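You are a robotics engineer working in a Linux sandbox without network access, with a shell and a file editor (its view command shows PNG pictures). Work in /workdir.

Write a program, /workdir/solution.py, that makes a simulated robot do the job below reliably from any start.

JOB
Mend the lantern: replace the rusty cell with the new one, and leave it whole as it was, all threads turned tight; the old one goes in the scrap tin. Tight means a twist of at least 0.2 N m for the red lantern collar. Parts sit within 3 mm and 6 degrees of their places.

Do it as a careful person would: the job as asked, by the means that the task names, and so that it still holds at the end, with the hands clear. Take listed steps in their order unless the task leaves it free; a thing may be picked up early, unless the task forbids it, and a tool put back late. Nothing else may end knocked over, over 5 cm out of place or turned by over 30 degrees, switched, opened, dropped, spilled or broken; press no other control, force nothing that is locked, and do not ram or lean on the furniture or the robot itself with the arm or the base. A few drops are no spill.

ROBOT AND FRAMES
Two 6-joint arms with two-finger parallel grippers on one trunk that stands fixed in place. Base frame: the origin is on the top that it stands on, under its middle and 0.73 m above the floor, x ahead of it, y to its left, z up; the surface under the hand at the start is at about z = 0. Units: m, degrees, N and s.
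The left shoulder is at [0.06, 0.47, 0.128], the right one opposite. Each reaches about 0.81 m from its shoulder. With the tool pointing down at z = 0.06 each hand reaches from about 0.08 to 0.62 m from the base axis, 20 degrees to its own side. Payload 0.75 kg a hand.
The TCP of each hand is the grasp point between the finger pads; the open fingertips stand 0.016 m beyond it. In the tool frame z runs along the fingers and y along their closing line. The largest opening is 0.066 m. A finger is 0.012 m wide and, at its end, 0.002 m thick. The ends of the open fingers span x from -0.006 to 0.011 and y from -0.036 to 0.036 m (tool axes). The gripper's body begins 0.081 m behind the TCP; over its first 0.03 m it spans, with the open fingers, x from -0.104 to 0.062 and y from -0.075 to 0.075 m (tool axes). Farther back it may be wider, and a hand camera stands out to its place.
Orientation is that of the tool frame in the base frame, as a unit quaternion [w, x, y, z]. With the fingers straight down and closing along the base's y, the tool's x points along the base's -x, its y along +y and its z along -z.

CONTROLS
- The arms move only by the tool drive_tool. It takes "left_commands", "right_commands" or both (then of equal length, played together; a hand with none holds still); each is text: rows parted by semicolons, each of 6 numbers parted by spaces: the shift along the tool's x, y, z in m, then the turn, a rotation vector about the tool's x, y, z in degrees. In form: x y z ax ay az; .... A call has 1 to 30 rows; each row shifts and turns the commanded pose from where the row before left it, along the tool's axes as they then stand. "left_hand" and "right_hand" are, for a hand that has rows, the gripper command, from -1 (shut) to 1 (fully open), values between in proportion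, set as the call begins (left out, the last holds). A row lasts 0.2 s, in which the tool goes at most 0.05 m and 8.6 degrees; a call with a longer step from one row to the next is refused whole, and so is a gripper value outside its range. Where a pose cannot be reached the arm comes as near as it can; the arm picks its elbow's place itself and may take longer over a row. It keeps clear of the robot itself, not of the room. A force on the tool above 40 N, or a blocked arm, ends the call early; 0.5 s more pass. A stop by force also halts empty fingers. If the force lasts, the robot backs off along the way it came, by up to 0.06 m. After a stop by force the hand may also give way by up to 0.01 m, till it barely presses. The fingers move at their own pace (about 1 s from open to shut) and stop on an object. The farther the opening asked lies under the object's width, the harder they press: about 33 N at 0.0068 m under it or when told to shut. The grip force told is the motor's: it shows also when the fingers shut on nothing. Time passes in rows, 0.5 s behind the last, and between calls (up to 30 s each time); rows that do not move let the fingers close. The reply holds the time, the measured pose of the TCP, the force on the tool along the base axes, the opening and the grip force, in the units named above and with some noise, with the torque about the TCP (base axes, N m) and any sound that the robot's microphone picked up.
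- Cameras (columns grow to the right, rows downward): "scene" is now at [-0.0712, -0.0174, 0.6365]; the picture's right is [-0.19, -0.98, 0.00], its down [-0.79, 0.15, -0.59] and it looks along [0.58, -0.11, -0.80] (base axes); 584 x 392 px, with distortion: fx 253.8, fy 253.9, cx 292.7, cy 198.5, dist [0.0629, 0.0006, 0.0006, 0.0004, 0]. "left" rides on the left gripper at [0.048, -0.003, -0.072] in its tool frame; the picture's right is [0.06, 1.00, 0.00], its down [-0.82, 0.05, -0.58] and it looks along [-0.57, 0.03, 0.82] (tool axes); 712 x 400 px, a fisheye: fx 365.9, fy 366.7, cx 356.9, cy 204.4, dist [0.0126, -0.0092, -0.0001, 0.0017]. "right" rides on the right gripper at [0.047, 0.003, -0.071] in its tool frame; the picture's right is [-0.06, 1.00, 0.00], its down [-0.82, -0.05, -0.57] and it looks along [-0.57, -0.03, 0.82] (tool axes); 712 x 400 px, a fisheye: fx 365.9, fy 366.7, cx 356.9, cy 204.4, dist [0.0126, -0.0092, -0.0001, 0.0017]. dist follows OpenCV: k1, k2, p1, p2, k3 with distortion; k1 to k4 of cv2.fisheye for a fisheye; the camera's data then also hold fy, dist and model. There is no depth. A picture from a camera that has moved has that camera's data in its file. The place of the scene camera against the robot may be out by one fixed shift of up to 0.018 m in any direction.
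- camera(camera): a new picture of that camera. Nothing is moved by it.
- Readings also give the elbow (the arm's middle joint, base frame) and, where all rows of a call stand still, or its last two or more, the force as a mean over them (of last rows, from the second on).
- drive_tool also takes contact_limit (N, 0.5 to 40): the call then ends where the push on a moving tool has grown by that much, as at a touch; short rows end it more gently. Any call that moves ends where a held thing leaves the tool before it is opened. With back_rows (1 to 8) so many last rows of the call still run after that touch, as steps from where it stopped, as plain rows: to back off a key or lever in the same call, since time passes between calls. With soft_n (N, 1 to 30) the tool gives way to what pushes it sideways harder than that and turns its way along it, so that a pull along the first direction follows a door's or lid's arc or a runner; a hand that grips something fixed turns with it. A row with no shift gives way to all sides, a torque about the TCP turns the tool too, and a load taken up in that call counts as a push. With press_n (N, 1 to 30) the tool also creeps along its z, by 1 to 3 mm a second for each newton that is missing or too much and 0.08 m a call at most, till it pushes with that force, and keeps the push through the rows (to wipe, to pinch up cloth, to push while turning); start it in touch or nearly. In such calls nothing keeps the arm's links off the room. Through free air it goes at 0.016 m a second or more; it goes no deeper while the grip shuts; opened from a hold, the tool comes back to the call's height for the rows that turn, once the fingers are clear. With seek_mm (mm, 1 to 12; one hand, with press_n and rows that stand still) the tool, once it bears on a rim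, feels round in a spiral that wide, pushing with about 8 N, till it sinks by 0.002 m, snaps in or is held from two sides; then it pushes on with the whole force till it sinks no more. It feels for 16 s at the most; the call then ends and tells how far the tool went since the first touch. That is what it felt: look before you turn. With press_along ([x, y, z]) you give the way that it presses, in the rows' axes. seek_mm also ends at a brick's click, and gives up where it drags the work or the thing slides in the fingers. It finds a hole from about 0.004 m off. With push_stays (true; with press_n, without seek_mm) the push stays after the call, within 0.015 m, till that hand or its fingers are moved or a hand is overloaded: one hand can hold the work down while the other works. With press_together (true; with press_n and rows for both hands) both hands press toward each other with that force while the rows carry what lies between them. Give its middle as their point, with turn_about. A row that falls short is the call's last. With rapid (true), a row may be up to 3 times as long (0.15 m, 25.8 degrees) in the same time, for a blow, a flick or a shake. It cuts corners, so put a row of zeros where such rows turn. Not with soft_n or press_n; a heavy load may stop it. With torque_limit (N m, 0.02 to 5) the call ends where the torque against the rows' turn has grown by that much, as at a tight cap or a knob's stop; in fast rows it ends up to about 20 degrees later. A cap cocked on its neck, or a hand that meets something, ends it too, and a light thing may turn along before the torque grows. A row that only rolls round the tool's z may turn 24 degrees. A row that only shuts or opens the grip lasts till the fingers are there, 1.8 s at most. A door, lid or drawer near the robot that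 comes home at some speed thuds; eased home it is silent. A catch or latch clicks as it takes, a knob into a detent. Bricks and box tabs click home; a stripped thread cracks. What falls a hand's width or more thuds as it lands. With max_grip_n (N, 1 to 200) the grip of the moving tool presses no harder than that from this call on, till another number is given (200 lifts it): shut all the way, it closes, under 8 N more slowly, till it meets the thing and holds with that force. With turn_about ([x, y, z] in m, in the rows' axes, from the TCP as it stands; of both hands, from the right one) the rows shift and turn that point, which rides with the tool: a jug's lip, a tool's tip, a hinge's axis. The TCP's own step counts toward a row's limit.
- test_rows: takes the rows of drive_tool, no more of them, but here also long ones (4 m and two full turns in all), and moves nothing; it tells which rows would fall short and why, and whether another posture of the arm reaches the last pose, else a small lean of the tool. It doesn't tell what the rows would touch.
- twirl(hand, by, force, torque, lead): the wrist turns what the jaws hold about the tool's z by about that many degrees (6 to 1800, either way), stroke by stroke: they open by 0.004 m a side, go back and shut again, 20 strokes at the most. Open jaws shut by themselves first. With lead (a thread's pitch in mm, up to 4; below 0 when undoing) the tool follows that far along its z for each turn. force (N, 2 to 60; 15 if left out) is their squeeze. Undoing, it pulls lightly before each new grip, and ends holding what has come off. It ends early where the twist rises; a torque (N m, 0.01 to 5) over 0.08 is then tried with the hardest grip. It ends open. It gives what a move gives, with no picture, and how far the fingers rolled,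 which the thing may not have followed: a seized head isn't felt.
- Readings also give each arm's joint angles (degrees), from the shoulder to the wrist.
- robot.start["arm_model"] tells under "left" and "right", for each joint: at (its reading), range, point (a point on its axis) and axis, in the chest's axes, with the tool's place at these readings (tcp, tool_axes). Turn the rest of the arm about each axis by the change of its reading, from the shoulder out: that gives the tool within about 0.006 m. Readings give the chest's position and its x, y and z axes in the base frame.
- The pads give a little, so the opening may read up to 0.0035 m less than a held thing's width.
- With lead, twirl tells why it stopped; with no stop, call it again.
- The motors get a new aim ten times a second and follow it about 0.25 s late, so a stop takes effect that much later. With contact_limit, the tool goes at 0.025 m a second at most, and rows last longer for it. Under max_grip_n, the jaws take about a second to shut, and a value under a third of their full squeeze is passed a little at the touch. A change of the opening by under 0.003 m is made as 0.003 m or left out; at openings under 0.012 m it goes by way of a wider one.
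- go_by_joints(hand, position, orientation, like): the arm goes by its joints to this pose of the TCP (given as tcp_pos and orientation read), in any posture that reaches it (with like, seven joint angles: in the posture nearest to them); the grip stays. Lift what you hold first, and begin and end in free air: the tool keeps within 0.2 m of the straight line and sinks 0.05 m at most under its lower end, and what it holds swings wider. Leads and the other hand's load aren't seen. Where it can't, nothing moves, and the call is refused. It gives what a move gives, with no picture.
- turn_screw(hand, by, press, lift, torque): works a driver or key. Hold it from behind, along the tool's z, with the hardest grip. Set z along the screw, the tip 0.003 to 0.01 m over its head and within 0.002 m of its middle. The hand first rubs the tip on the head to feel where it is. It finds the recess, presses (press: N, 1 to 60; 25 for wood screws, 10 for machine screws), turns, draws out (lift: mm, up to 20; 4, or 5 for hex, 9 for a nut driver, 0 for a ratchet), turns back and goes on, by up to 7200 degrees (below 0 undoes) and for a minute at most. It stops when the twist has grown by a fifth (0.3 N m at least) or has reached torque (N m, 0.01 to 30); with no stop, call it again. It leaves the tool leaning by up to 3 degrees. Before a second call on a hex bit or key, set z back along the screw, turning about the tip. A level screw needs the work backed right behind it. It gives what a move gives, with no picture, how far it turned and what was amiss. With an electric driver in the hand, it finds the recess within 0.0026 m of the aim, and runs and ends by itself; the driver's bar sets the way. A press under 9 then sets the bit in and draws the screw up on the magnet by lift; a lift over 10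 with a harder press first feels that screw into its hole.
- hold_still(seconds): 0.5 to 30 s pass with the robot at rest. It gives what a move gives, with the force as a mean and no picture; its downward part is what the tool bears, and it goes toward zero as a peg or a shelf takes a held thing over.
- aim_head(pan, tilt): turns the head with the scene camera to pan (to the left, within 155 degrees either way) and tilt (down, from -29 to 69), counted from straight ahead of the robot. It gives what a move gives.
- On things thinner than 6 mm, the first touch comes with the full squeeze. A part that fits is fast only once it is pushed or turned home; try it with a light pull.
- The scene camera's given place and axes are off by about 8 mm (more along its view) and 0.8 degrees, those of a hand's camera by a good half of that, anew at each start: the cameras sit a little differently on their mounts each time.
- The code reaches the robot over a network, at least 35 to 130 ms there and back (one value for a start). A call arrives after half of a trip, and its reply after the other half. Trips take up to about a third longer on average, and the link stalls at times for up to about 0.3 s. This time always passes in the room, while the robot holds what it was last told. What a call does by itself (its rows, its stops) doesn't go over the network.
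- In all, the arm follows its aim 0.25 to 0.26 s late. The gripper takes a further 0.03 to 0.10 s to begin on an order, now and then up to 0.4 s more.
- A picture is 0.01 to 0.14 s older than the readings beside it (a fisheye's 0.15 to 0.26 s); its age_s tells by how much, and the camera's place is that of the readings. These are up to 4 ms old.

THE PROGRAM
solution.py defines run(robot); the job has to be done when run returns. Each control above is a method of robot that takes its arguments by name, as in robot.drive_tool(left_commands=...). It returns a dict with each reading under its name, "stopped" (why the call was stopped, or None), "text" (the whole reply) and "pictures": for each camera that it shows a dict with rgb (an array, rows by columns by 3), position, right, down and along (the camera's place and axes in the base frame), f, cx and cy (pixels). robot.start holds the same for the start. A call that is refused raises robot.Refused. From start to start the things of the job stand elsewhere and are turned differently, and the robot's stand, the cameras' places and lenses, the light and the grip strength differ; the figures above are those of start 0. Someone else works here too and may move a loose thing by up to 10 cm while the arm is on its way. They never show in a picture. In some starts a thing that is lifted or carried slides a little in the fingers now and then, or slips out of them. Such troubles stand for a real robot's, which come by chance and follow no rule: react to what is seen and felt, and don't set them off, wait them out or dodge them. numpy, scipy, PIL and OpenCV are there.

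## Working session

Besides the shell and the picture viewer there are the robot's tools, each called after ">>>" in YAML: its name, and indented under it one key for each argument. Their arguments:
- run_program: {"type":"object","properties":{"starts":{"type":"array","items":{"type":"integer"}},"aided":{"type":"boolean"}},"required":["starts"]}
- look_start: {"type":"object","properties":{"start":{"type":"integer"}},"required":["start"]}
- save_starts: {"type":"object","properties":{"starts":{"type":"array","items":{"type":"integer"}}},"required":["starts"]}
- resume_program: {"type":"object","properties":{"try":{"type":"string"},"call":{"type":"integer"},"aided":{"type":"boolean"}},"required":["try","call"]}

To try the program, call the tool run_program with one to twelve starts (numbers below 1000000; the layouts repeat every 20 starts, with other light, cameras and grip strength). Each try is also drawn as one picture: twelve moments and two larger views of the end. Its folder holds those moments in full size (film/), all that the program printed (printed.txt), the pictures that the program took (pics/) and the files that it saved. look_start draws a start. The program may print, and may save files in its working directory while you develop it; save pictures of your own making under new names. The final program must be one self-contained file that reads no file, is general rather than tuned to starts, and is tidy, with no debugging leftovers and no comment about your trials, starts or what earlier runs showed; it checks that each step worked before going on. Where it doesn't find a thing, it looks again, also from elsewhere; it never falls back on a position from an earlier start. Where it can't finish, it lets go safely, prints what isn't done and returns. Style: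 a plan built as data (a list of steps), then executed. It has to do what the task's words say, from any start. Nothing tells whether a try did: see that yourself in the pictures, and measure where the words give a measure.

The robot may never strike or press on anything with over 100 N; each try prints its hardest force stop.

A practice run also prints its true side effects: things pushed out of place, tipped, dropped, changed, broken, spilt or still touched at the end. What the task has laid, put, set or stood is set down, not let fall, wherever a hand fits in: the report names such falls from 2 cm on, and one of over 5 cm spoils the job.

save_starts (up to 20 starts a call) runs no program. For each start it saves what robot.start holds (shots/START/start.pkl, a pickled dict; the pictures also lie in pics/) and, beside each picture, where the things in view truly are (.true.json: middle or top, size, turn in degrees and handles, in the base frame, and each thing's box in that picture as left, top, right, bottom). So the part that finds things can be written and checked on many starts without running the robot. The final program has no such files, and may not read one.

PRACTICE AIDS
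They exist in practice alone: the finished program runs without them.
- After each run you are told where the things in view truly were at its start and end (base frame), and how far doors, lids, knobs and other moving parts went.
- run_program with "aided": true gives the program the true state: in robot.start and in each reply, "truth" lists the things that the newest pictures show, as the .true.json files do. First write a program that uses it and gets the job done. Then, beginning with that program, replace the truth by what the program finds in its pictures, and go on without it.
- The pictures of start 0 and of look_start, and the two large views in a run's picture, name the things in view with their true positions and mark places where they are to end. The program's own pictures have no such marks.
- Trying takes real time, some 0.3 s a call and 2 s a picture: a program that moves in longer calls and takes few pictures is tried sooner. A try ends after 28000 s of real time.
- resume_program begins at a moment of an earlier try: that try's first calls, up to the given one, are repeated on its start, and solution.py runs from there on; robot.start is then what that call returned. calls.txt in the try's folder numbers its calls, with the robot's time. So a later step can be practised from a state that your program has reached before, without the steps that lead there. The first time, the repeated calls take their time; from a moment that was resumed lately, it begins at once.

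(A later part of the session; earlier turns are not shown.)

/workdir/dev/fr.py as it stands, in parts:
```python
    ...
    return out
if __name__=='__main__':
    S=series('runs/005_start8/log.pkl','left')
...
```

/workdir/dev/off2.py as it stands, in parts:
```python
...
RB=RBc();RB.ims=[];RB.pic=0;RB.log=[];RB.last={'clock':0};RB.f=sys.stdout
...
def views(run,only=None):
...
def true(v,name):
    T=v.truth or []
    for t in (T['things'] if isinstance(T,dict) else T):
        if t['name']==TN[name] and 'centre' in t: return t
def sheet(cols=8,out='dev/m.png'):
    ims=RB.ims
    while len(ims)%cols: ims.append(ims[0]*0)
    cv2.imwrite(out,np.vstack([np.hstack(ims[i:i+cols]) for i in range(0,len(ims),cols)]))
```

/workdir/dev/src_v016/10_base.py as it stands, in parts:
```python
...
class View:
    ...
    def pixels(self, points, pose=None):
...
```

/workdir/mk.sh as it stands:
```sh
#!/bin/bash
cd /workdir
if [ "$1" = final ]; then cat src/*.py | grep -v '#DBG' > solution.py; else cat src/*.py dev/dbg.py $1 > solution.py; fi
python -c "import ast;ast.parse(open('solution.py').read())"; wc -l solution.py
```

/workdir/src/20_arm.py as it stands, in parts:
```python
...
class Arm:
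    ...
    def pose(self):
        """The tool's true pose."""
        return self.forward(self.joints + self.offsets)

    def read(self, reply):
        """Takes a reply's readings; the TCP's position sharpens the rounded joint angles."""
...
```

```bash
cd /workdir; cat src/60_job.py
```

```text
# ---------------------------------------------------------------- the job

PAD = np.array([0.0, 0.0, 0.008])
SQUEEZE = 25
PITCH, COLLAR_TIGHT, NECK_TOP, TIN_FLOOR = 0.004, 0.038, 0.056, 0.004
LOOK_HEIGHT = 0.16
GOOD_FIT = 0.42
TIGHT_TWIST = 0.27
AIMS = 1e-3 * np.array([(0, 0, 0), (0, 0, 0), (1.5, 0, 0), (-1.5, 0, 0), (0, 1.5, 0), (0, -1.5, 0)])

# Views of the lantern for calibration: yaw, lean and roll in degrees, then distance and height in m.
SURVEY = [(0, 0, 0, 0.045, 0.17), (50, 0, 0, 0.04, 0.17), (50, 0, 0, 0.09, 0.22), (0, 20, 15, 0.09, 0.18),
          (-50, 0, 0, 0.04, 0.17), (-50, -12, -15, 0.02, 0.19), (0, 0, 0, 0.1, 0.16), (-10, 0, 0, 0.02, 0.2),
          (0, 10, -15, 0.07, 0.17), (90, 0, 0, 0.05, 0.17), (30, -15, 0, 0.0, 0.17), (-30, 25, 0, 0.11, 0.15)]

# Points on the open fingers and on the gripper's body (tool frame).
HAND = 1e-3 * np.array([(x, side * y, z) for side in (1, -1)
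                        for z, y, xs in ((16, 36, (-6, 9)), (0, 42, (-8, 12)), (-15, 49, (-13, 15)), (-30, 56, (-19, 18)),
                                         (-50, 66, (-25, 0, 22)), (-60, 15, (35, 70)))
                        for x in xs]
                       + [(x, y, -81) for x in np.linspace(-104, 62, 7) for y in np.linspace(-75, 75, 6)])


class Part:
    """A loose thing. Heights in m: of its underside when seated in the lantern, of what it has to pass
    over on the way there, and of the pads above its underside; width is that between the pads."""

    def __init__(self, name, shape, seat=0.0, rim=0.0, hold=0.0, width=0.0, seated=True):
        self.name, self.shape, self.seat, self.rim, self.hold, self.width = name, shape, seat, rim, hold, width
        self.seated, self.pose = seated, None

    @property
    def top(self):
        return self.pose.p[2] + self.shape.top


def grasp_pose(point, yaw, lean):
    """The hand's pose with the middle of its pads at this point."""
    pose = hand_pose(point, yaw, lean)
    return pose.shifted(-pose.R @ PAD)


def carry_pose(grip, point, yaw):
    """The hand's pose at which a part held like this stands upright on the point."""
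    R = hand_pose(point, yaw).R
    axis = R @ grip.R[:, 2]
    R = rotation(unit(np.cross(axis, UP)) * np.arccos(np.clip(axis[2], -1, 1))) @ R
    return Pose(R, point - R @ grip.p)


class Job:
    def __init__(self, robot):
        self.robot = robot
        self.arms = [Arm(robot, "left"), Arm(robot, "right")]
        self.worker = self.helper = self.lantern = self.overview = None
        self.parts = {part.name: part for part in (
            Part("collar", COLLAR, seat=0.051, rim=0.124, hold=0.022, width=0.057),
            Part("globe", GLOBE, seat=0.059, rim=0.114, hold=0.038, width=0.0443),
            Part("head", HEAD, seat=0.056, rim=0.078, hold=0.014, width=0.038),
            Part("rusty cell", OLD_CELL, seat=0.008, rim=NECK_TOP, hold=0.061, width=0.0316),
            Part("new cell", NEW_CELL, seat=0.008, rim=NECK_TOP, hold=0.061, width=0.0316, seated=False),
            Part("tin", TIN, seated=False))}
        self.tin = self.parts["tin"]

    # ---- room to move

    def obstacles(self, without=()):
        """Upright cylinders (x, y, radius, top) round everything that stands on the bench."""
        found = [(*self.lantern.p[:2], radius, top) for radius, top in ((0.088, 0.013), (0.062, FOOT_TOP), (0.025, NECK_TOP))]
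        held = [arm.held for arm in self.arms]
        for part in self.parts.values():
            if part.pose is not None and part not in without and part not in held:
                found.append((*part.pose.p[:2], part.shape.extent, part.top))
        return np.array(found)

    def clearance(self, pose, without=()):
        points, things = pose.apply(HAND)[:, None], self.obstacles(without)
        beside = np.linalg.norm(points[..., :2] - things[:, :2], axis=-1) - things[:, 2]
        return np.maximum(beside, points[..., 2] - things[:, 3]).min()

    def ceiling(self):
        """The height at which fingertips or a carried part pass over everything."""
        return max(self.obstacles()[:, 3].max(), 0.07) + 0.014

    def lifted(self, arm, pose):
        """The pose, raised so far that the hand and its load pass over everything."""
        lowest = pose.apply(HAND)[:, 2].min()
        if arm.held:
            load, shape = pose @ arm.grip, arm.held.shape
            lowest = min(lowest, load.p[2] + min(0, shape.top * load.R[2, 2]) - shape.radius * np.hypot(*load.R[:2, 2]))
        return pose.shifted(max(0.0, self.ceiling() - lowest) * UP)

    def rise(self, arm):
        goal = self.lifted(arm, arm.pose)
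        if goal.p[2] > arm.pose.p[2] + 0.004:
            arm.move(goal, stride=0.008)

    def travel(self, arm, goal, within=None):
        """Up, across and down to the goal, with the other arm out of the way."""
        for other in self.arms:
            if other is not arm:
                self.park(other)
        arm.parked = False
        above = self.lifted(arm, goal)
        if gap(arm.pose.p, goal.p) > 0.015:
            self.rise(arm)
            arm.move(above, within=within if above.p[2] < goal.p[2] + 0.004 else None)
        if np.abs(arm.pose.error_to(goal) * [1, 1, 1, 0.1, 0.1, 0.1]).max() > 0.003:
            arm.move(goal, stride=0.012, within=within)

    def park(self, arm):
        if not arm.parked:
            if self.lantern:
                self.rise(arm)
            arm.move(hand_pose([0.3, 0.9 * arm.shoulder[1], 0.24], 0.0))
            arm.parked = True

    def best_yaw(self, arm, pose_at, point, without=()):
        """The yaw at which pose_at(yaw) is within reach, also from above, and has the most room."""
        heading, options = bearing(arm.shoulder, point), []
        for turn in np.radians([0, -20, 20, -40, 40, -65, 65, -90, 90]):
            pose = pose_at(heading + turn)
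            room = self.clearance(pose, without)
            options.append((min(room, 0.012) - 0.002 * abs(turn), room, heading + turn, pose))
        for _, room, yaw, pose in sorted(options, key=lambda option: -option[0]):
            if room > 0 and arm.reaches(pose) and arm.reaches(at_least(pose, LOOK_HEIGHT + 0.012)):
                return yaw
        return None

    def least_lean(self, arm, *points):
        """The least lean with which the arm can work at all these points, or None."""
        for lean in np.radians([0, 10, 20]):
            if all(arm.reaches(hand_pose(at_height(p + 0.01 * unit(p - arm.shoulder), LOOK_HEIGHT + 0.015),
                                         bearing(arm.shoulder, p), lean)) for p in points):
                return lean
        return None

    def free_spot(self, part, arms):
        """A bare place on the bench that these arms reach well, away from the other things."""
        spots = bench_grid([0.27, 0, 0], 0.4, 0.02)
        spots = spots[(spots[:, 0] > 0.14) & (spots[:, 0] < 0.37)]
        things = self.obstacles([part])
        room = (np.linalg.norm(spots[:, None, :2] - things[:, :2], axis=-1) - things[:, 2]).min(1)
        spans = np.array([np.linalg.norm((spots - arm.shoulder)[:, :2], axis=1) for arm in arms])
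        around = bench_grid(np.zeros(3), 0.05, 0.0125)
        bare = sample(colour_map(self.overview, "wood"), self.overview.pixels(spots[:, None] + around)).mean(1)
        cost = 8 * np.maximum(0.085 - room, 0) + 6 * np.maximum(spans.max(0) - 0.53, 0) \
            + 10 * np.maximum(0.27 - spans.min(0), 0) + 2 * np.maximum(0.9 - bare, 0) \
            + 0.5 * np.linalg.norm(spots - self.lantern.p, axis=1) + 0.5 * np.abs(spots[:, 0] - 0.25) + 9 * (room < 0.035)
        for spot in spots[np.argsort(cost)[:40]]:
            if all(self.least_lean(arm, spot) is not None for arm in arms):
                return spot
        raise Trouble(f"there is no free place for the {part.name}")

    # ---- finding things

    def look_over(self, pan=0):
        """A picture of the whole bench from the head, with both arms out of the way."""
        for arm in self.arms:
            self.park(arm)
        self.robot.aim_head(pan=pan, tilt=58)
        self.robot.hold_still(seconds=0.5)
        view = View(self.robot.camera(camera="scene")["pictures"]["scene"])
        if self.lantern:
            foot = spot_colour(view, FOOT, bench_grid(self.lantern.p, 0.06, 0.003), 1)
            if foot:
                view.pose = view.pose.shifted(self.lantern.p - foot[0][0])
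        return view

    def places_for(self, part, middle, span, step):
        """The places in this square where the part could stand."""
        places = bench_grid(at_height(middle, 0.0), span, step)
        places = places[(places[:, 0] > 0.06) & (places[:, 0] < 0.55)]
        if self.lantern:
            places = places[np.abs(self.lantern.local(places)[:, :2]).max(1) > 0.06]
        return places

    def recognise(self, view, part, middle, span):
        """The pose of the part, standing on the bench near this point, or None."""
        fits = []
        for place, match in spot_colour(view, part.shape, self.places_for(part, middle, span, 0.004), 4):
            fits.append(part.shape.fit(view, place))
        pose, score = max(fits, key=lambda fit: fit[1], default=(None, 0.0))
        log('recognise', part.name, pose and mm(pose.p), '%.2f' % score, sorted(round(float(f[1]), 2) for f in fits)[-4:-1])  #DBG
        shown(view, part.shape, pose, '%s %.2f' % (part.name, score))  #DBG
        return pose if score > GOOD_FIT else None

    def vantage(self, arm, point, turn=0.0):
        """A pose from which the hand's camera sees this point of the bench."""
        yaw = bearing(arm.shoulder, point) + turn
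        for back, lean in ((0.06, 0), (0.09, 0), (0.1, 10), (0.13, 20), (0.17, 25), (0.22, 30)):
            pose = hand_pose(at_height(point, LOOK_HEIGHT) + about_z(yaw) @ [-back, 0, 0], yaw, np.radians(lean))
            pose = self.lifted(arm, pose)
            if gap(pose.p, arm.shoulder) > 0.17 and arm.reaches(pose.shifted(0.01 * UP)):
                return pose
        return None

    def locate(self, arm, part):
        """Finds a part on the bench with the hand's camera: where it was, then from the head's hints."""
        def guesses():
            if part.pose is not None:
                yield from ((part.pose.p, turn) for turn in (0.0, 0.8, -0.8))
            for pan in (0, 20):
                hints = spot_colour(self.look_over(pan), part.shape, self.places_for(part, [0.3, 0, 0], 0.45, 0.006), 4)
                yield from ((place, 0.0) for place, _ in hints)

        for point, turn in guesses():
            vantage = self.vantage(arm, point, turn)
            if vantage:
                self.travel(arm, vantage)
                pose = self.recognise(arm.look(), part, point, 0.14)
                if pose:
                    part.pose = pose
                    return
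        raise Trouble(f"the {part.name} is not to be found")

    def refine(self, arm, part):
        """Measures a part that stands right under the hand."""
        view = arm.look()
        hidden = NECK_TOP - part.seat if part.seated and part.seat < NECK_TOP - 0.01 else -1.0
        pose, score = fit_shape(view, part.shape, part.pose, on_level(0.005 if part.seated else 0.01), hidden)
        log('refine', part.name, mm(pose.p), mm(pose.p - part.pose.p), '%.2f' % score)  #DBG
        shown(view, part.shape, pose, '%s refine %.2f' % (part.name, score))  #DBG
        if score < GOOD_FIT - 0.1:
            raise Mishap(f"the {part.name} is not where it was")
        part.pose = pose

    def check_grip(self, arm):
        """Measures how the held part lies in the fingers; a tilt is believed only if it fits clearly better."""
        part, view = arm.held, arm.look()
        if abs(arm.opening - part.width) > 0.012:
            raise Mishap(f"the {part.name} has left the fingers")
        x, y, z = view.tool.R.T
        guess = view.tool @ arm.grip
        pivot = np.r_[np.cross(y, guess.p - view.tool.apply(PAD)), y]
        shifts = [free(x, 0.003, 0.002), free(z, 0.008, 0.002), free(y, 0, 0.0005)]
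        pose, score = fit_shape(view, part.shape, guess, shifts)
        tilted = fit_shape(view, part.shape, guess, shifts + [(pivot, 0.1, 0.04)])
        s0 = score  #DBG
        if tilted[1] > score + part.shape.doubt:
            pose, score = tilted
        log('in hand', part.name, 'w', arm.opening, 'at', mm(pose.p), 'change', mm((pose.p - guess.p) @ view.tool.R), 'tilt', dg(pose.R[:2, 2]), '%.2f' % s0, dg(tilted[0].R[:2, 2]), '%.2f' % tilted[1])  #DBG
        shown(view, part.shape, pose, '%s held %.2f' % (part.name, score))  #DBG
        if score > GOOD_FIT:
            arm.grip = view.tool.inverse() @ pose
        return view

    # ---- taking and setting down

    def pick(self, arm, part, lean):
        def pose_at(yaw):
            return grasp_pose(part.pose.p + part.hold * UP, yaw, lean)

        inside = [other for other in self.parts.values() if other.seated and part.seated]
        yaw = self.best_yaw(arm, pose_at, part.pose.p, [part] + inside)
        if yaw is None:
            raise Trouble(f"there is no room to grip the {part.name}")
        highest = max(other.top for other in [part] + inside)
        self.travel(arm, at_least(pose_at(yaw), highest + 0.03), within=0.002)
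        if not (part.seated and part.name == "collar"):
            self.refine(arm, part)
        arm.move(at_least(pose_at(yaw), min(highest + 0.024, pose_at(yaw).p[2] + 0.03)), stride=0.008)
        if arm.lower(pose_at(yaw), touch=6.0):
            raise Mishap(f"the fingers met something at the {part.name}")
        self.close_on(arm, part)

    def close_on(self, arm, part):
        arm.set_opening(0, max_grip_n=SQUEEZE)
        log('closed', part.name, arm.opening, arm.squeeze, mm(arm.pose.p))  #DBG
        if abs(arm.opening - part.width) > 0.004:
            raise Mishap(f"the fingers did not close on the {part.name}")
        arm.held, arm.grip = part, arm.pose.inverse() @ part.pose
        arm.grip.p[1] -= (arm.grip.apply(part.hold * UP))[1]

    def lift(self, arm):
        part = arm.held
        if part.seated:
            arm.move(arm.pose.shifted((part.rim + 0.008 - part.seat) * UP), stride=0.005)
            part.seated = False
        self.rise(arm)
        self.check_grip(arm)

    def hover(self, arm, point, rim, without=()):
        """Brings the held part upright over a point, clear of the rim, and takes a picture."""
        yaw = self.best_yaw(arm, lambda yaw: carry_pose(arm.grip, point, yaw), point, without)
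        if yaw is None:
            raise Mishap(f"there is no room to set the {arm.held.name} down")
        self.travel(arm, carry_pose(arm.grip, at_height(point, rim + 0.018), yaw), within=0.002)
        return self.check_grip(arm)

    def land(self, arm, point, rim=0.0):
        """Lowers the held part, guided from the rim on, and lets go if it comes to rest on the point."""
        part, goal = arm.held, carry_pose(arm.grip, point, yaw_of(arm.pose))
        guided = (goal.p[2] + 0.005, goal.p[2] + rim - point[2] + 0.002) if rim else (-1.0, -1.0)
        touched = arm.lower(goal.shifted(-0.012 * UP), guided=guided)
        place = (arm.pose @ arm.grip).p
        log('put', part.name, touched, mm(place - point), 'tilt', dg((arm.pose @ arm.grip).R[:2, 2]))  #DBG
        if not touched or place[2] > point[2] + 0.005:
            return False
        part.pose = upright(at_height(place, point[2]))
        arm.release()
        arm.move(at_least(arm.pose, part.top + 0.03), stride=0.008)
        return True

    def transfer(self, part, aim, deliver):
        """Takes a part and has deliver(arm) set it down near aim(); the other arm helps where one does not reach."""
        for _ in range(8):
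            arm = self.worker
            try:
                if not part.seated:
                    finder = self.nearest_arm(part)
                    self.locate(finder, part)
                point = aim()
                leans = [(self.least_lean(arm, part.pose.p, point), arm) for arm in (self.worker, self.helper)]
                direct = [(lean, arm) for lean, arm in leans if lean is not None and (arm is self.worker or not part.seated)]
                if direct:
                    lean, arm = direct[0]
                else:
                    arm = self.worker if self.least_lean(self.worker, part.pose.p) is not None else self.helper
                    point = self.free_spot(part, self.arms)
                    lean = self.least_lean(arm, part.pose.p, point)
                    if lean is None:
                        raise Trouble(f"the {part.name} is out of reach")
                log('transfer', part.name, arm.side, 'lean', dg(lean), 'direct', bool(direct), mm(point))  #DBG
                if not arm.calibrated:
                    self.survey(arm)
                if not part.seated and arm is not finder:
                    self.locate(arm, part)
                self.pick(arm, part, lean)
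                self.lift(arm)
                if direct:
                    return deliver(arm, point)
                self.set_down(arm, point)
            except Mishap as mishap:
                log('MISHAP', mishap)  #DBG
                self.recover(arm)
        raise Trouble(f"the {part.name} could not be moved to its place")

    def nearest_arm(self, part):
        arm = self.worker
        if part.pose is not None and self.least_lean(arm, part.pose.p) is None:
            arm = self.helper
        if not arm.calibrated:
            self.survey(arm)
        return arm

    def recover(self, arm):
        """Sets down what is still held, and takes the hand out of the way."""
        part = arm.held
        arm.look()  #DBG
        if part and abs(arm.opening - part.width) < 0.006:
            self.rise(arm)
            self.set_down(arm, self.free_spot(part, [arm]))
        else:
            arm.release()
            self.rise(arm)
        arm.look()  #DBG
        self.look_over()  #DBG

    def set_down(self, arm, point):
        part = arm.held
        self.hover(arm, point, 0.0)
        if not self.land(arm, point):
            raise Mishap(f"the {part.name} did not come to rest on the bench")
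        self.refine(arm, part)

    def into_lantern(self, arm, point):
        part, inside = arm.held, [other for other in self.parts.values() if other.seated]
        neck = CAPPED_NECK if self.parts["head"].seated else NECK
        for aim in AIMS:
            view = self.hover(arm, at_height(point, part.seat), part.rim, inside)
            pose, score = fit_shape(view, neck, upright(at_height(point, 0.0)), on_level(0.004))
            log('neck', mm(pose.p - self.lantern.p), '%.2f' % score)  #DBG
            shown(view, neck, pose, 'neck %.2f' % score)  #DBG
            if score > GOOD_FIT and gap(pose.p, self.lantern.p) < 0.006:
                point = pose.p
            if self.land(arm, at_height(point, part.seat) + aim, part.rim):
                part.seated = True
                return part.name == "collar" or self.refine(arm, part)
        raise Mishap(f"the {part.name} does not go into its place")

    def into_tin(self, arm, point):
        yaw = bearing(arm.shoulder, point)
        self.travel(arm, self.lifted(arm, carry_pose(arm.grip, point + about_z(yaw) @ [-0.035, 0, 0.095], yaw)))
        view = self.check_grip(arm)
        pose, score = TIN.fit_near(view, self.tin.pose)
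        log('tin', mm(pose.p), mm(pose.p - point), '%.2f' % score)  #DBG
        shown(view, TIN, pose, 'tin %.2f' % score)  #DBG
        if score > GOOD_FIT:
            self.tin.pose = pose
        else:
            self.locate(arm, self.tin)
        floor = at_height(self.tin.pose.p, TIN_FLOOR)
        self.hover(arm, floor, TIN.top, [self.tin])
        if not self.land(arm, floor):
            raise Mishap("the cell did not come to rest in the tin")

    # ---- the steps of the plan

    def find_everything(self):
        for pan in (0, 25, -25):
            self.overview = self.look_over(pan)
            foot = spot_colour(self.overview, FOOT, self.places_for(None, [0.3, 0, 0], 0.32, 0.006), 1)
            if foot and foot[0][1] > 0.6:
                break
        else:
            raise Trouble("the lantern is not to be found")
        self.lantern = upright(foot[0][0])
        self.worker, self.helper = sorted(self.arms, key=lambda arm: gap(arm.shoulder, self.lantern.p))
        self.seat_parts()
        self.survey(self.worker)
        self.seat_parts()
        self.overview.pose = self.overview.pose.shifted(self.lantern.p - foot[0][0])
        for part in self.parts["new cell"], self.tin:
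            hint = spot_colour(self.overview, part.shape, self.places_for(part, [0.3, 0, 0], 0.3, 0.006), 1)
            part.pose = upright(hint[0][0]) if hint else None
            log('hint', part.name, hint)  #DBG
            self.locate(self.nearest_arm(part), part)

    def seat_parts(self):
        for part in self.parts.values():
            if part.seated:
                part.pose = upright(at_height(self.lantern.p, part.seat))

    def survey_pose(self, arm, yaw, lean, roll, back, height):
        """One view of the lantern, swung towards the shoulder until the arm reaches it."""
        heading = bearing(arm.shoulder, self.lantern.p)
        yaw, lean, roll = np.radians([yaw, lean, roll]) * [np.sign(arm.shoulder[1]), 1, 1] + [heading, 0, 0]
        pose = hand_pose(about_z(yaw) @ [-back, -np.tan(roll) * (height - 0.03), height], yaw, lean, roll)
        for swing in np.radians(np.arange(0, 45, 5)):
            swung = self.lifted(arm, Pose(rotation(swing * about_z(heading) @ [0, -1, 0]), self.lantern.p) @ pose)
            if arm.reaches(swung.shifted(0.005 * UP)):
                return swung
        return None

    def survey(self, arm):
        """Calibrates an arm and its camera on the lantern; the first arm also measures the lantern's place."""
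        known, lantern, views, cameras = self.worker.calibrated, self.lantern, [], []
        mount = None
        for entry in SURVEY:
            pose = self.survey_pose(arm, *entry)
            if pose is None:
                continue
            self.travel(arm, pose)
            view = arm.look()
            if mount is None:
                mount = fit_mount(view, arm.given_mount)
                arm.mount = mount or arm.mount
                view.pose = view.tool @ arm.mount
            if not known and not views:
                lantern = self.lantern = match_foot(view, lantern.p) or lantern
            camera = fit_camera(view, lantern)
            if camera is not None:
                views.append(view)
                cameras.append(camera)
        if len(views) < 4:
            raise Trouble(f"the {arm.side} camera does not see the lantern")
        lantern, screws, miss = calibrate(arm, views, cameras, lantern, known)
        log('calib', arm.side, len(views), screws, '%.2f' % miss, dg(arm.offsets), mm(arm.mount.p), mm(lantern.p), dg(rotation_vector(lantern.R)))  #DBG
        arm.calibrated = True
        if known:
            arm.origin = self.lantern.p - lantern.p
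        else:
            self.lantern = lantern

    def at_collar(self, height, turn):
        """The upright hand's pose at the collar, when that has its underside at this height."""
        yaw = bearing(self.worker.shoulder, self.lantern.p) + turn
        return grasp_pose(at_height(self.lantern.p, height + self.parts["collar"].hold), yaw, 0.0)

    def grip_collar(self, height, turn):
        """Rolls the open hand round the collar to this turn, and shuts it."""
        arm, goal = self.worker, self.at_collar(height, turn)
        if gap(arm.pose.p, goal.p) > 0.01 or arm.pose.p[2] > goal.p[2] + 0.02:
            self.travel(arm, at_least(self.at_collar(height, 0.0), LANTERN_TOP + 0.026), within=0.0015)
            arm.move(self.at_collar(0.078, 0.0), stride=0.008, within=0.0015)
            arm.move(self.at_collar(height, 0.0), stride=0.006)
        arm.roll(wrapped(yaw_of(arm.pose) - yaw_of(goal) + turn) - turn)
        arm.move(goal, stride=0.006, within=0.001)
        arm.set_opening(0, max_grip_n=SQUEEZE)
        if abs(arm.opening - self.parts["collar"].width) > 0.004:
            raise Trouble("the fingers did not close on the collar")

    def collar_is_free(self):
        """Raises the gripped collar a little, and sees whether the lantern's foot stays down."""
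        arm, start = self.worker, self.worker.pose
        arm.move(start.shifted(0.008 * UP), stride=0.004)
        view = arm.look()
        cameras = [self.lantern.shifted(height * UP).inverse() @ view.pose for height in (0, arm.pose.p[2] - start.p[2])]
        misses = see_foot(view, cameras[0], 12)
        log('free?', mm(arm.pose.p - start.p), [(len(misses(c)), round(float(np.median(misses(c))), 1)) for c in cameras], arm.force)  #DBG
        arm.move(start.shifted(0.001 * UP), stride=0.003)
        stayed, risen = (abs(np.median(misses(camera))) for camera in cameras)
        return not risen < stayed

    def unscrew(self):
        arm, collar = self.worker, self.parts["collar"]
        for stroke in range(14):
            self.grip_collar(min(COLLAR_TIGHT + stroke * PITCH / 2, collar.seat), -np.pi / 2)
            reply = arm.roll(-np.pi, PITCH / 2)
            log('undo', stroke, reply['stopped'], mm(arm.pose.p), arm.force, arm.moment, arm.opening)  #DBG
            undone = COLLAR_TIGHT + (stroke + 1) * PITCH / 2 > collar.seat and self.collar_is_free()
            arm.release()
            if undone:
                return arm.roll(np.pi / 2)
        raise Trouble("the collar does not come off")

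    def set_aside(self, name):
        part = self.parts[name]
        self.transfer(part, lambda: self.free_spot(part, [self.worker]), self.set_down)

    def scrap(self, name):
        self.transfer(self.parts[name], lambda: self.tin.pose.p, self.into_tin)

    def install(self, name):
        self.transfer(self.parts[name], lambda: self.lantern.p, self.into_lantern)

    def screw_down(self):
        """Turns the collar stroke by stroke until the twist has grown enough above that of free running."""
        arm, twists = self.worker, []
        for stroke in range(12):
            self.grip_collar(max(COLLAR_TIGHT, self.parts["collar"].seat - stroke * PITCH / 2), np.pi / 2)
            arm.nudge([0, 0, -0.002, 0, 0, 0])
            turned = growth = 0.0
            trace = []  #DBG
            while turned < 3.1 and growth < TIGHT_TWIST:
                angle = np.radians(20 if growth < 0.08 else 8)
                arm.roll(angle, -PITCH * angle / (2 * np.pi), pace=0.12)
                turned += angle
                twists.append(arm.moment[2])
                growth = twists[-1] - np.median(twists[:20])
                trace.append('%.2f/%.0f/%.0f' % (arm.moment[2], arm.force[2], arm.pose.p[2] * 1000))  #DBG
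            log('screw', stroke, *trace)  #DBG
            arm.release()
            if growth >= TIGHT_TWIST:
                return
        raise Trouble("the collar does not get tight")

    def withdraw(self):
        self.rise(self.worker)
        self.travel(self.worker, self.vantage(self.worker, self.lantern.p))  #DBG
        self.worker.look()  #DBG
        self.look_over()


def at_least(pose, height):
    return pose.shifted(max(0.0, height - pose.p[2]) * UP)


PLAN = [
    ("find the lantern, the new cell and the tin", Job.find_everything),
    ("unscrew the collar", Job.unscrew),
    ("take the collar off", Job.set_aside, "collar"),
    ("take the globe off", Job.set_aside, "globe"),
    ("take the light head with its reflector off", Job.set_aside, "head"),
    ("put the rusty cell in the scrap tin", Job.scrap, "rusty cell"),
    ("put the new cell in", Job.install, "new cell"),
    ("put the light head back", Job.install, "head"),
    ("put the globe back", Job.install, "globe"),
    ("put the collar back", Job.install, "collar"),
    ("screw the collar tight", Job.screw_down),
    ("take the hands away", Job.withdraw),
]


def run(robot):
    job = Job(robot)
    first = restore(job)  #DBG
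    for index, (_, step, *arguments) in enumerate(PLAN):
        if index < first: continue  #DBG
        checkpoint(job, index)  #DBG
        try:
            log('STEP', _)  #DBG
            step(job, *arguments)
        except (Trouble, robot.Refused) as trouble:
            print(f"Stopped: {trouble}. Not done: " + "; ".join(entry[0] for entry in PLAN[index:]))
            return
    print("The lantern is mended.")
```

```bash
cd /workdir; cat dev/dbg.py dev/off2.py dev/drop1.py dev/res.py; ls runs | tail -40
```

```text
import pickle, time, traceback
np.set_printoptions(precision=3, suppress=True, linewidth=200)
SHORT={'white light head':'head','silver reflector':'refl','clear lantern globe':'globe','red lantern collar':'collar','red lantern foot':'foot','cell':'new','rusty cell':'old','scrap tin':'tin'}
class Rec:
    def __init__(s, robot):
        s._r=robot; s.start=robot.start; s.Refused=robot.Refused; s.log=[]; s.f=open('notes.txt','w'); s.last=robot.start; s.seen={}; s.views=[]; s.ims=[]; s.pic=0; s.checkpoints={}
        if globals().get('RESUME'): s.start=RESUME['start']; s.log=[('skip',{},{})]*RESUME['call']
    def __getattr__(s, name):
        def f(**k):
            r=getattr(s._r,name)(**k)
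            s.log.append((name,k,{a:b for a,b in r.items() if a!='pictures'}))
            if name=='camera': s.pic=len(s.log); s.data=r['pictures'][k['camera']]
            if 'clock' in r: s.last=r
            extra=[l for l in r['text'].split('\n') if l and not l.startswith(('clock','left','right','chest','head pan','taken'))]
            if extra or r['stopped']: log('   [%s]'%name,r['stopped'],extra)
            if name=='camera' and r.get('truth'):
                T=r['truth']['things'] if isinstance(r['truth'],dict) else r['truth']; out=[]
                for t in T:
                    if 'centre' in t and t['name'] in SHORT:
                        c=np.array(t['centre'])*1000;o=s.seen.get(t['name'])
                        if o is None or abs(o[0]-c).max()>1.5 or abs(o[1]-t.get('tilt',0))>1.5:
                            s.seen[t['name']]=c,t.get('tilt',0);out.append('%s %d %d %d y%d t%d'%(SHORT[t['name']],*c.round(),t['yaw'],t.get('tilt',0)))
                if out: log('          TRUE',' | '.join(out))
            return r
        return f
def log(*a): print('#%d t%.0f'%(len(RB.log),RB.last['clock']),*a,file=RB.f,flush=True)
def mm(v): return (np.asarray(v)*1000).round(1)
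def dg(v): return np.degrees(v).round(1)
def seen(arm,v):
    T=RB.log[-1][2].get('truth')
    RB.views.append(dict(i=RB.pic,side=arm.side,data={k:x for k,x in RB.data.items() if k!='rgb'},pose=(v.pose.R,v.pose.p),tool=(v.tool.R,v.tool.p),joints=v.joints,opening=v.opening,truth=T,
        held=arm.held and (arm.held.name,arm.grip.R,arm.grip.p)))
def shown(v,shape,pose,text,S=240):
    if pose is None: im=cv2.resize(v.rgb[::-1,::-1,::-1].astype(np.uint8),(S,S))
    else:
        pts,tan=shape.outline(pose.local(v.pose.p));px=v.pixels(pose.apply(pts));c=(px.max(0)+px.min(0))/2;k=S/(np.ptp(px,axis=0).max()*1.35)
        M=np.array([[-k,0,S/2+k*c[0]],[0,-k,S/2+k*c[1]]]);im=cv2.warpAffine((255*(v.rgb/255)**.75).astype(np.uint8)[...,::-1].copy(),M,(S,S),flags=cv2.INTER_CUBIC)
        for p,ok in zip(px,in_sight(v,shape,pose.apply(pts))): cv2.circle(im,tuple(np.round((M@[*p,1])*8).astype(int).tolist()),6,(0,255,0) if ok else (255,0,255),-1,cv2.LINE_AA,3)
    cv2.putText(im,'%d %s'%(RB.pic,text),(3,12),0,.42,(0,255,255));RB.ims.append(im)
def P2(p): return None if p is None else (p.R,p.p)
def UP2(p): return None if p is None else Pose(*p)
ARMKEYS='offsets slack command joints origin calibrated parked opening squeeze force moment'.split()
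def checkpoint(job,index):
    o=job.overview
    st=dict(index=index,start={k:(v if k!='pictures' else {c:dict(d,rgb=np.zeros((4,4,3),np.uint8)) for c,d in v.items()}) for k,v in RB.start.items()},
        lantern=P2(job.lantern),worker=job.worker and job.worker.side,parts={n:{k:(P2(v) if k=='pose' else v) for k,v in p.__dict__.items() if k in('pose','seated')} for n,p in job.parts.items()},
        arms=[dict({k:getattr(a,k) for k in ARMKEYS},mount=P2(a.mount)) for a in job.arms],
        overview=o and dict(rgb=cv2.imencode('.jpg',o.rgb.astype(np.uint8),[1,95])[1].tobytes(),f=o.f[0],fy=o.f[1],cx=o.centre[0],cy=o.centre[1],dist=o.k[:5],position=o.pose.p,right=o.pose.R[:,0],down=o.pose.R[:,1],along=o.pose.R[:,2]))
    RB.checkpoints[len(RB.log)]=st
def restore(job):
    st=globals().get('RESUME')
    if not st: return 0
    job.lantern=UP2(st['lantern'])
    for n,d in st['parts'].items(): job.parts[n].pose=UP2(d['pose']);job.parts[n].seated=d['seated']
    for a,d in zip(job.arms,st['arms']):
        for k in ARMKEYS: setattr(a,k,d[k])
        a.mount=UP2(d['mount'])
    job.worker,job.helper=job.arms if st['worker']=='left' else job.arms[::-1]
    o=st['overview'];job.overview=View(dict(o,rgb=cv2.imdecode(np.frombuffer(o['rgb'],np.uint8),1)))
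    return st['index']
_run=run
def run(robot):
    global RB
    RB=Rec(robot)
    try: _run(RB)
    except Exception: log(traceback.format_exc()); raise
    finally:
        pickle.dump(({a:b for a,b in RB.start.items() if a!='pictures'},RB.log,RB.views),open('log.pkl','wb'))
        pickle.dump(RB.checkpoints,open('checkpoints.pkl','wb'))
        ims=RB.ims
        if ims:
            while len(ims)%8: ims.append(ims[0]*0)
            cv2.imwrite('fits.jpg',np.vstack([np.hstack(ims[i:i+8]) for i in range(0,len(ims),8)]))
import sys,pickle,time,glob,json;sys.path.insert(0,'.')
import numpy as np
from PIL import Image
exec(''.join(open(f).read() for f in sorted(glob.glob('src/*.py'))))
exec(open('dev/dbg.py').read().split('_run=run')[0])
class RBc: pass
RB=RBc();RB.ims=[];RB.pic=0;RB.log=[];RB.last={'clock':0};RB.f=sys.stdout
SH={'collar':COLLAR,'globe':GLOBE,'head':HEAD,'rusty cell':OLD_CELL,'new cell':NEW_CELL,'tin':TIN}
TN={'collar':'red lantern collar','globe':'clear lantern globe','head':'white light head','rusty cell':'rusty cell','new cell':'cell','tin':'scrap tin','refl':'silver reflector'}
def views(run,only=None):
    st,lg,V=pickle.load(open(f'runs/{run}/log.pkl','rb'));files=sorted(f for f in glob.glob(f'runs/{run}/pics/*.png') if not f.split('/')[-1].startswith('000_'))
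    files.sort(key=lambda f:int(f.split('/')[-1].split('_')[0]))
    cams=[i+1 for i,l in enumerate(lg) if l[0]=='camera'];F=dict(zip(cams,files))
    for d in V:
        if only and d['i'] not in only: continue
        v=View(dict(d['data'],rgb=np.array(Image.open(F[d['i']]).convert('RGB'))));v.pose=Pose(*d['pose']);v.tool=Pose(*d['tool']);v.joints=d['joints'];v.opening=d['opening'];v.i=d['i'];v.truth=d['truth'];v.side=d['side'];v.file=F[d['i']]
        if d['held']: v.held=(v.tool@Pose(*d['held'][1:]),SH[d['held'][0]])
        RB.pic=v.i
        yield v
def true(v,name):
    T=v.truth or []
    for t in (T['things'] if isinstance(T,dict) else T):
        if t['name']==TN[name] and 'centre' in t: return t
def sheet(cols=8,out='dev/m.png'):
    ims=RB.ims
    while len(ims)%cols: ims.append(ims[0]*0)
    cv2.imwrite(out,np.vstack([np.hstack(ims[i:i+cols]) for i in range(0,len(ims),cols)]))

TN={'collar':'red lantern collar','globe':'clear lantern globe','head':'white light head','rusty cell':'rusty cell','new cell':'cell'}
def truth_of(name):
    T=RB.log[-1][2].get('truth') or [];T=T['things'] if isinstance(T,dict) else T
    for t in T:
        if t['name']==TN[name] and 'centre' in t: return t
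def dev_drop(job,name):
    rng=np.random.default_rng(int(abs(job.worker.offsets).sum()*1e7)+len(name))
    part=job.parts[name];arm=job.worker
    try:
        if not part.seated: job.locate(arm,part)
        lean=job.least_lean(arm,part.pose.p)
        if lean is None: return
        seated=part.seated
        job.pick(arm,part,lean);job.lift(arm)
        a=bearing(job.lantern.p,job.free_spot(part,[arm]))+rng.uniform(-.3,.3);d=np.array([np.cos(a),np.sin(a),0]);dist=rng.uniform(.015,.1)
        if not seated:
            job.travel(arm,job.lifted(arm,carry_pose(arm.grip,job.lantern.p+dist*d,bearing(arm.shoulder,job.lantern.p))))
        else: arm.move(arm.pose.shifted(dist*d))
        log('DROP',name,mm(dist*d),mm((arm.pose@arm.grip).p))
        arm.follow(arm.path(arm.pose.shifted(.09*d),.03),opening=.066);arm.held=arm.grip=None
        job.look_over();t=truth_of(name)
        log('FELL',name,t and (t['centre'],t['tilt']))
        if not t: part.pose=None;return
        part.pose=upright(np.array([*t['centre'][:2],max(0,t['foot_top_z'][1]-part.shape.top)]))
        p=at_height(part.pose.p,0)
        arm=job.worker
        if t['tilt']<8 and t['foot_top_z'][0]<.003: return
        for turn in (0,.9,-.9):
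            v=job.vantage(arm,p,turn)
            if v: job.travel(arm,v);arm.look()
        v=job.lifted(arm,hand_pose(at_height(p,.1),bearing(arm.shoulder,p),-.3))
        if arm.reaches(v): job.travel(arm,v);arm.look()
    except Trouble as e:
        log('DEVFAIL',e)
        if arm.held: arm.release()
        job.rise(arm)
def quick_find(job):
    job.nearest_arm=lambda part: job.worker
    job.tin_skip=True
    try: Job.find_everything(job)
    except Trouble as e: log('DEVFAIL',e)
PLAN=[('find',quick_find),PLAN[1]]+[('drop '+n,dev_drop,n) for n in('collar','globe','head','rusty cell','new cell')]
import sys,pickle,base64,subprocess
run,call=sys.argv[1],int(sys.argv[2]);C=pickle.load(open(f'runs/{run}/checkpoints.pkl','rb'))
call=max(c for c in C if c<=call);st=dict(C[call],call=call);st['start'].pop('truth',None)
open('dev/resume_state.py','w').write("\nimport base64\nRESUME=pickle.loads(base64.b64decode(%r))\n"%base64.b64encode(pickle.dumps(st))+''.join(open(f).read() for f in sys.argv[3:]))
subprocess.run(['./mk.sh','dev/resume_state.py']);print('resume',run,'call',call,'step',st['index'])
008_start0
009_start0
009_start8
010_start0
010_start8
011_start0
012_start0
013_start0
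014_start6
014_start8
015_start0
015_start16
016_start0
016_start16
016_start3
016_start7
017_start3
018_start20
018_start21
018_start22
018_start24
018_start25
018_start26
018_start27
018_start28
018_start29
018_start30
018_start31
018_start36
019_start27
020_start40
020_start42
020_start43
020_start44
020_start45
020_start47
020_start49
020_start50
020_start52
020_start54
```

```bash
cd /workdir; for d in runs/020_*; do echo $d; grep -E "FELL|DROP" $d/notes.txt | cut -c1-110; done; grep -E "left the tool|MISHAP|TRUE" runs/018_start21/notes.txt | cut -c1-220 | tail -12
```

```text
runs/020_start40
#127 t180 DROP collar [-21.2 -44.8   0. ] [302.8 118.3 139.1]
#132 t187 FELL collar None
#156 t221 DROP globe [-53.1 -44.8   0. ] [270.5 119.6 128.1]
#161 t229 FELL globe ([-0.047, 0.14, -0.706], 92)
runs/020_start42
#120 t172 DROP collar [-0.2 63.3  0. ] [277.5 220.9 142.3]
#125 t178 FELL collar None
#147 t209 DROP globe [ 1.4 25.2  0. ] [279.3 184.4 130.2]
#152 t215 FELL globe None
#176 t247 DROP head [ 5.9 16.5  0. ] [282.9 176.3  93.1]
#182 t256 FELL head None
#206 t289 DROP rusty cell [-2.4 56.9  0. ] [272.9 218.2  87.2]
#211 t296 FELL rusty cell ([0.277, 0.299, 0.016], 90)
#247 t342 DROP new cell [ -7. -37.   0.] [271.  123.6  83.4]
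#252 t350 FELL new cell ([0.278, 0.042, 0.016], 90)
runs/020_start43
#121 t166 DROP collar [12.2 77.6  0. ] [339.  237.5 142.1]
#126 t172 FELL collar ([0.334, 0.369, 0.021], 180)
#162 t219 DROP globe [-94.2 -25.4   0. ] [231.4 137.6 129.4]
#167 t226 FELL globe ([0.235, 0.137, 0.033], 0)
#189 t256 DROP head [-54.3   9.3   0. ] [268.9 172.   94.5]
#195 t264 FELL head ([0.206, 0.192, 0.019], 101)
#229 t309 DROP rusty cell [-26.1 -10.7   0. ] [296.6 150.2  85.6]
#234 t316 FELL rusty cell ([0.21, 0.108, 0.016], 90)
#272 t364 DROP new cell [-34.5 -22.7   0. ] [290.7 137.2  85.4]
#277 t370 FELL new cell ([0.29, 0.083, 0.032], 129)
runs/020_start44
#123 t179 DROP collar [-47.3  60.2   0. ] [286.7 168.1 141.7]
#128 t186 FELL collar ([0.262, 0.415, 0.029], 90)
#160 t230 DROP globe [-68.2  73.1   0. ] [265.8 183.4 133.5]
#165 t237 FELL globe ([0.111, 0.332, 0.023], 92)
#190 t273 DROP head [-26.4  31.9   0. ] [307.3 141.   94.3]
#196 t282 FELL head ([0.24, 0.236, 0.019], 101)
#233 t333 DROP rusty cell [-5.5 79.6  0. ] [324.2 189.4  85.2]
#238 t340 FELL rusty cell ([0.493, 0.341, 0.016], 90)
#272 t387 DROP new cell [-55.1 -12.3   0. ] [281.5  96.9  83.4]
#277 t394 FELL new cell ([0.186, 0.076, 0.016], 90)
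runs/020_start45
#117 t170 DROP collar [-24.8 -33.6   0. ] [298.8 124.3 140.9]
#122 t177 FELL collar ([0.198, -0.059, 0.029], 90)
#154 t224 DROP globe [ 2.6 23.3  0. ] [328.8 182.2 130.7]
#159 t230 FELL globe ([0.331, 0.418, 0.024], 92)
#194 t278 DROP head [-73.2 -61.2   0. ] [251.5  97.9  93.3]
#200 t287 FELL head None
#223 t320 DROP rusty cell [-95.8 -27.3   0. ] [228.5 130.6  86.7]
#228 t328 FELL rusty cell ([0.093, -0.062, 0.016], 90)
#260 t374 DROP new cell [-17.3 -14.8   0. ] [311.1 142.8  86.2]
#265 t381 FELL new cell None
runs/020_start47
#133 t178 DROP collar [-18.8  38.1   0. ] [260.6  99.9 139.2]
#138 t185 FELL collar ([0.099, 0.337, 0.028], 90)
#166 t226 DROP globe [-20.9  46.4   0. ] [258.  111.4 131.9]
#171 t233 FELL globe ([0.089, 0.277, 0.024], 92)
#194 t266 DROP head [-19.7  64.7   0. ] [258.6 128.6  97.3]
#200 t274 FELL head ([0.25, 0.247, 0.019], 101)
#236 t323 DROP rusty cell [-24.3  37.4   0. ] [256.2 101.   87.1]
#241 t329 FELL rusty cell ([0.253, 0.1, 0.073], 0)
#278 t379 DROP new cell [-52.9  29.9   0. ] [226.8  93.3 122.8]
#283 t386 FELL new cell ([0.138, 0.094, 0.016], 90)
runs/020_start49
#122 t180 DROP collar [-58.6 -58.2   0. ] [263.4  98.8 139. ]
#127 t188 FELL collar ([-0.025, -0.234, 0.029], 90)
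runs/020_start50
#125 t178 DROP collar [39.4 77.6  0. ] [314.1 237.9 140.8]
#130 t185 FELL collar ([0.049, 0.294, 0.021], 180)
#160 t229 DROP globe [ 5.7 14.6  0. ] [280.  175.  129.8]
#165 t236 FELL globe ([0.279, 0.182, 0.116], 36)
runs/020_start52
#128 t173 DROP collar [-19.2  52.8   0. ] [319.1 117.7 140.5]
#133 t179 FELL collar ([0.393, 0.664, 0.028], 90)
#166 t225 DROP globe [-41.7  63.    0. ] [296.3 131.5 121.9]
#171 t231 FELL globe ([0.285, 0.2, 0.033], 180)
#213 t285 DROP head [-79.9  21.5   0. ] [258.7  92.6  88. ]
#219 t294 FELL head ([0.099, 0.122, 0.019], 101)
#257 t345 DROP rusty cell [-75.3  -5.9   0. ] [265.6  63.2  83. ]
#262 t352 FELL rusty cell ([0.194, 0.056, 0.016], 90)
#304 t404 DROP new cell [ 1.8 28.8  0. ] [341.6  93.4  85. ]
#309 t411 FELL new cell ([0.346, 0.157, 0.022], 103)
runs/020_start54
#116 t171 DROP collar [-25.   30.5   0. ] [296.  136.9 140.2]
#121 t178 FELL collar ([0.251, 0.187, 0.028], 163)
#155 t225 DROP globe [-25.   57.5   0. ] [295.6 163.1 131.9]
#160 t231 FELL globe ([0.172, 0.031, 0.024], 92)
#194 t280 DROP head [-8.9 78.3  0. ] [311.6 185.7  96.6]
#200 t288 FELL head ([0.316, 0.191, 0.086], 22)
#232 t334 DROP rusty cell [-2.5 16.6  0. ] [314.9 123.5 138.7]
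#237 t341 FELL rusty cell ([0.324, 0.129, 0.091], 0)
#148 t205           TRUE collar 330 112 78 y90 t1
#170 t239           TRUE globe 330 112 92 y-90 t0 | collar 328 112 159 y90 t1
#174 t245           TRUE collar 254 264 38 y99 t2
#186 t261           TRUE collar 253 264 21 y100 t0
#209 t295           TRUE refl 328 112 90 y-92 t0 | globe 330 111 162 y-90 t1
#215 t302           TRUE globe 196 -15 49 y-110 t0
#231 t324           TRUE globe 196 -16 33 y-110 t0
#253 t354           TRUE head 328 112 121 y-91 t1 | refl 328 112 126 y-92 t1
#254 t357    [drive_tool] stopped in row 5 (left hand): the held thing left the tool; the commanded pose is now the measured one ['stopped in row 5 (left hand): the held thing left the tool; the commanded pose is now the
#254 t357 MISHAP the left arm was stopped: stopped in row 5 (left hand): the held thing left the tool; the commanded pose is now the measured one
#256 t358           TRUE head 189 172 19 y-173 t101 | refl 196 167 19 y50 t90
#260 t363           TRUE old 330 111 43 y-90 t0
```

```bash
cd /workdir; cat > dev/fallen.py <<'EOF'
exec(open('dev/off2.py').read())
import re
def fallen():
    """(run, name, view, truth) for the hand pictures after each drop"""
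    for d in sorted(glob.glob('runs/020_*')):
        run=d[5:];L=open(d+'/notes.txt').read().split('\n')
        marks=[(int(l.split()[0][1:]),l) for l in L if l.startswith('#') and (' FELL ' in l or ' STEP ' in l)]
        spans=[(a[0],(marks[i+1][0] if i+1<len(marks) else 9999),re.search('FELL (.*?) (\(|None)',a[1]).group(1)) for i,a in enumerate(marks) if 'FELL' in a[1]]
        for v in views(run):
            for a,b,n in spans:
                if a<v.i<=b and true(v,n): yield run,n,v,true(v,n)
if __name__=='__main__':
    by={}
    for run,n,v,t in fallen():
        c=np.array(t['centre']);px=v.pixels(c);S=200;k=S/(0.11*366/np.linalg.norm(c-v.pose.p))
        M=np.array([[-k,0,S/2+k*px[0]],[0,-k,S/2+k*px[1]]]);im=cv2.warpAffine((255*(v.rgb/255)**.8).astype(np.uint8)[...,::-1].copy(),M,(S,S),flags=cv2.INTER_CUBIC)
        cv2.putText(im,'%s %d t%d'%(run[-2:],v.i,t['tilt']),(3,12),0,.42,(0,0,255));by.setdefault(n,[]).append(im)
    for n,ims in by.items():
        RB.ims=ims;print(n,len(ims));sheet(8,'dev/fallen_%s.png'%n.replace(' ',''))
    print(t)
EOF
python dev/fallen.py
```

```text
globe 20
rusty cell 24
new cell 20
collar 21
head 20
{'name': 'rusty cell', 'centre': [0.324, 0.129, 0.091], 'size': [0.032, 0.032, 0.07], 'yaw': -86.0, 'tilt': 0, 'foot_top_z': [0.056, 0.126]}/workdir/dev/fallen.py:8: SyntaxWarning: invalid escape sequence '\('
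  spans=[(a[0],(marks[i+1][0] if i+1<len(marks) else 9999),re.search('FELL (.*?) (\(|None)',a[1]).group(1)) for i,a in enumerate(marks) if 'FELL' in a[1]]
```

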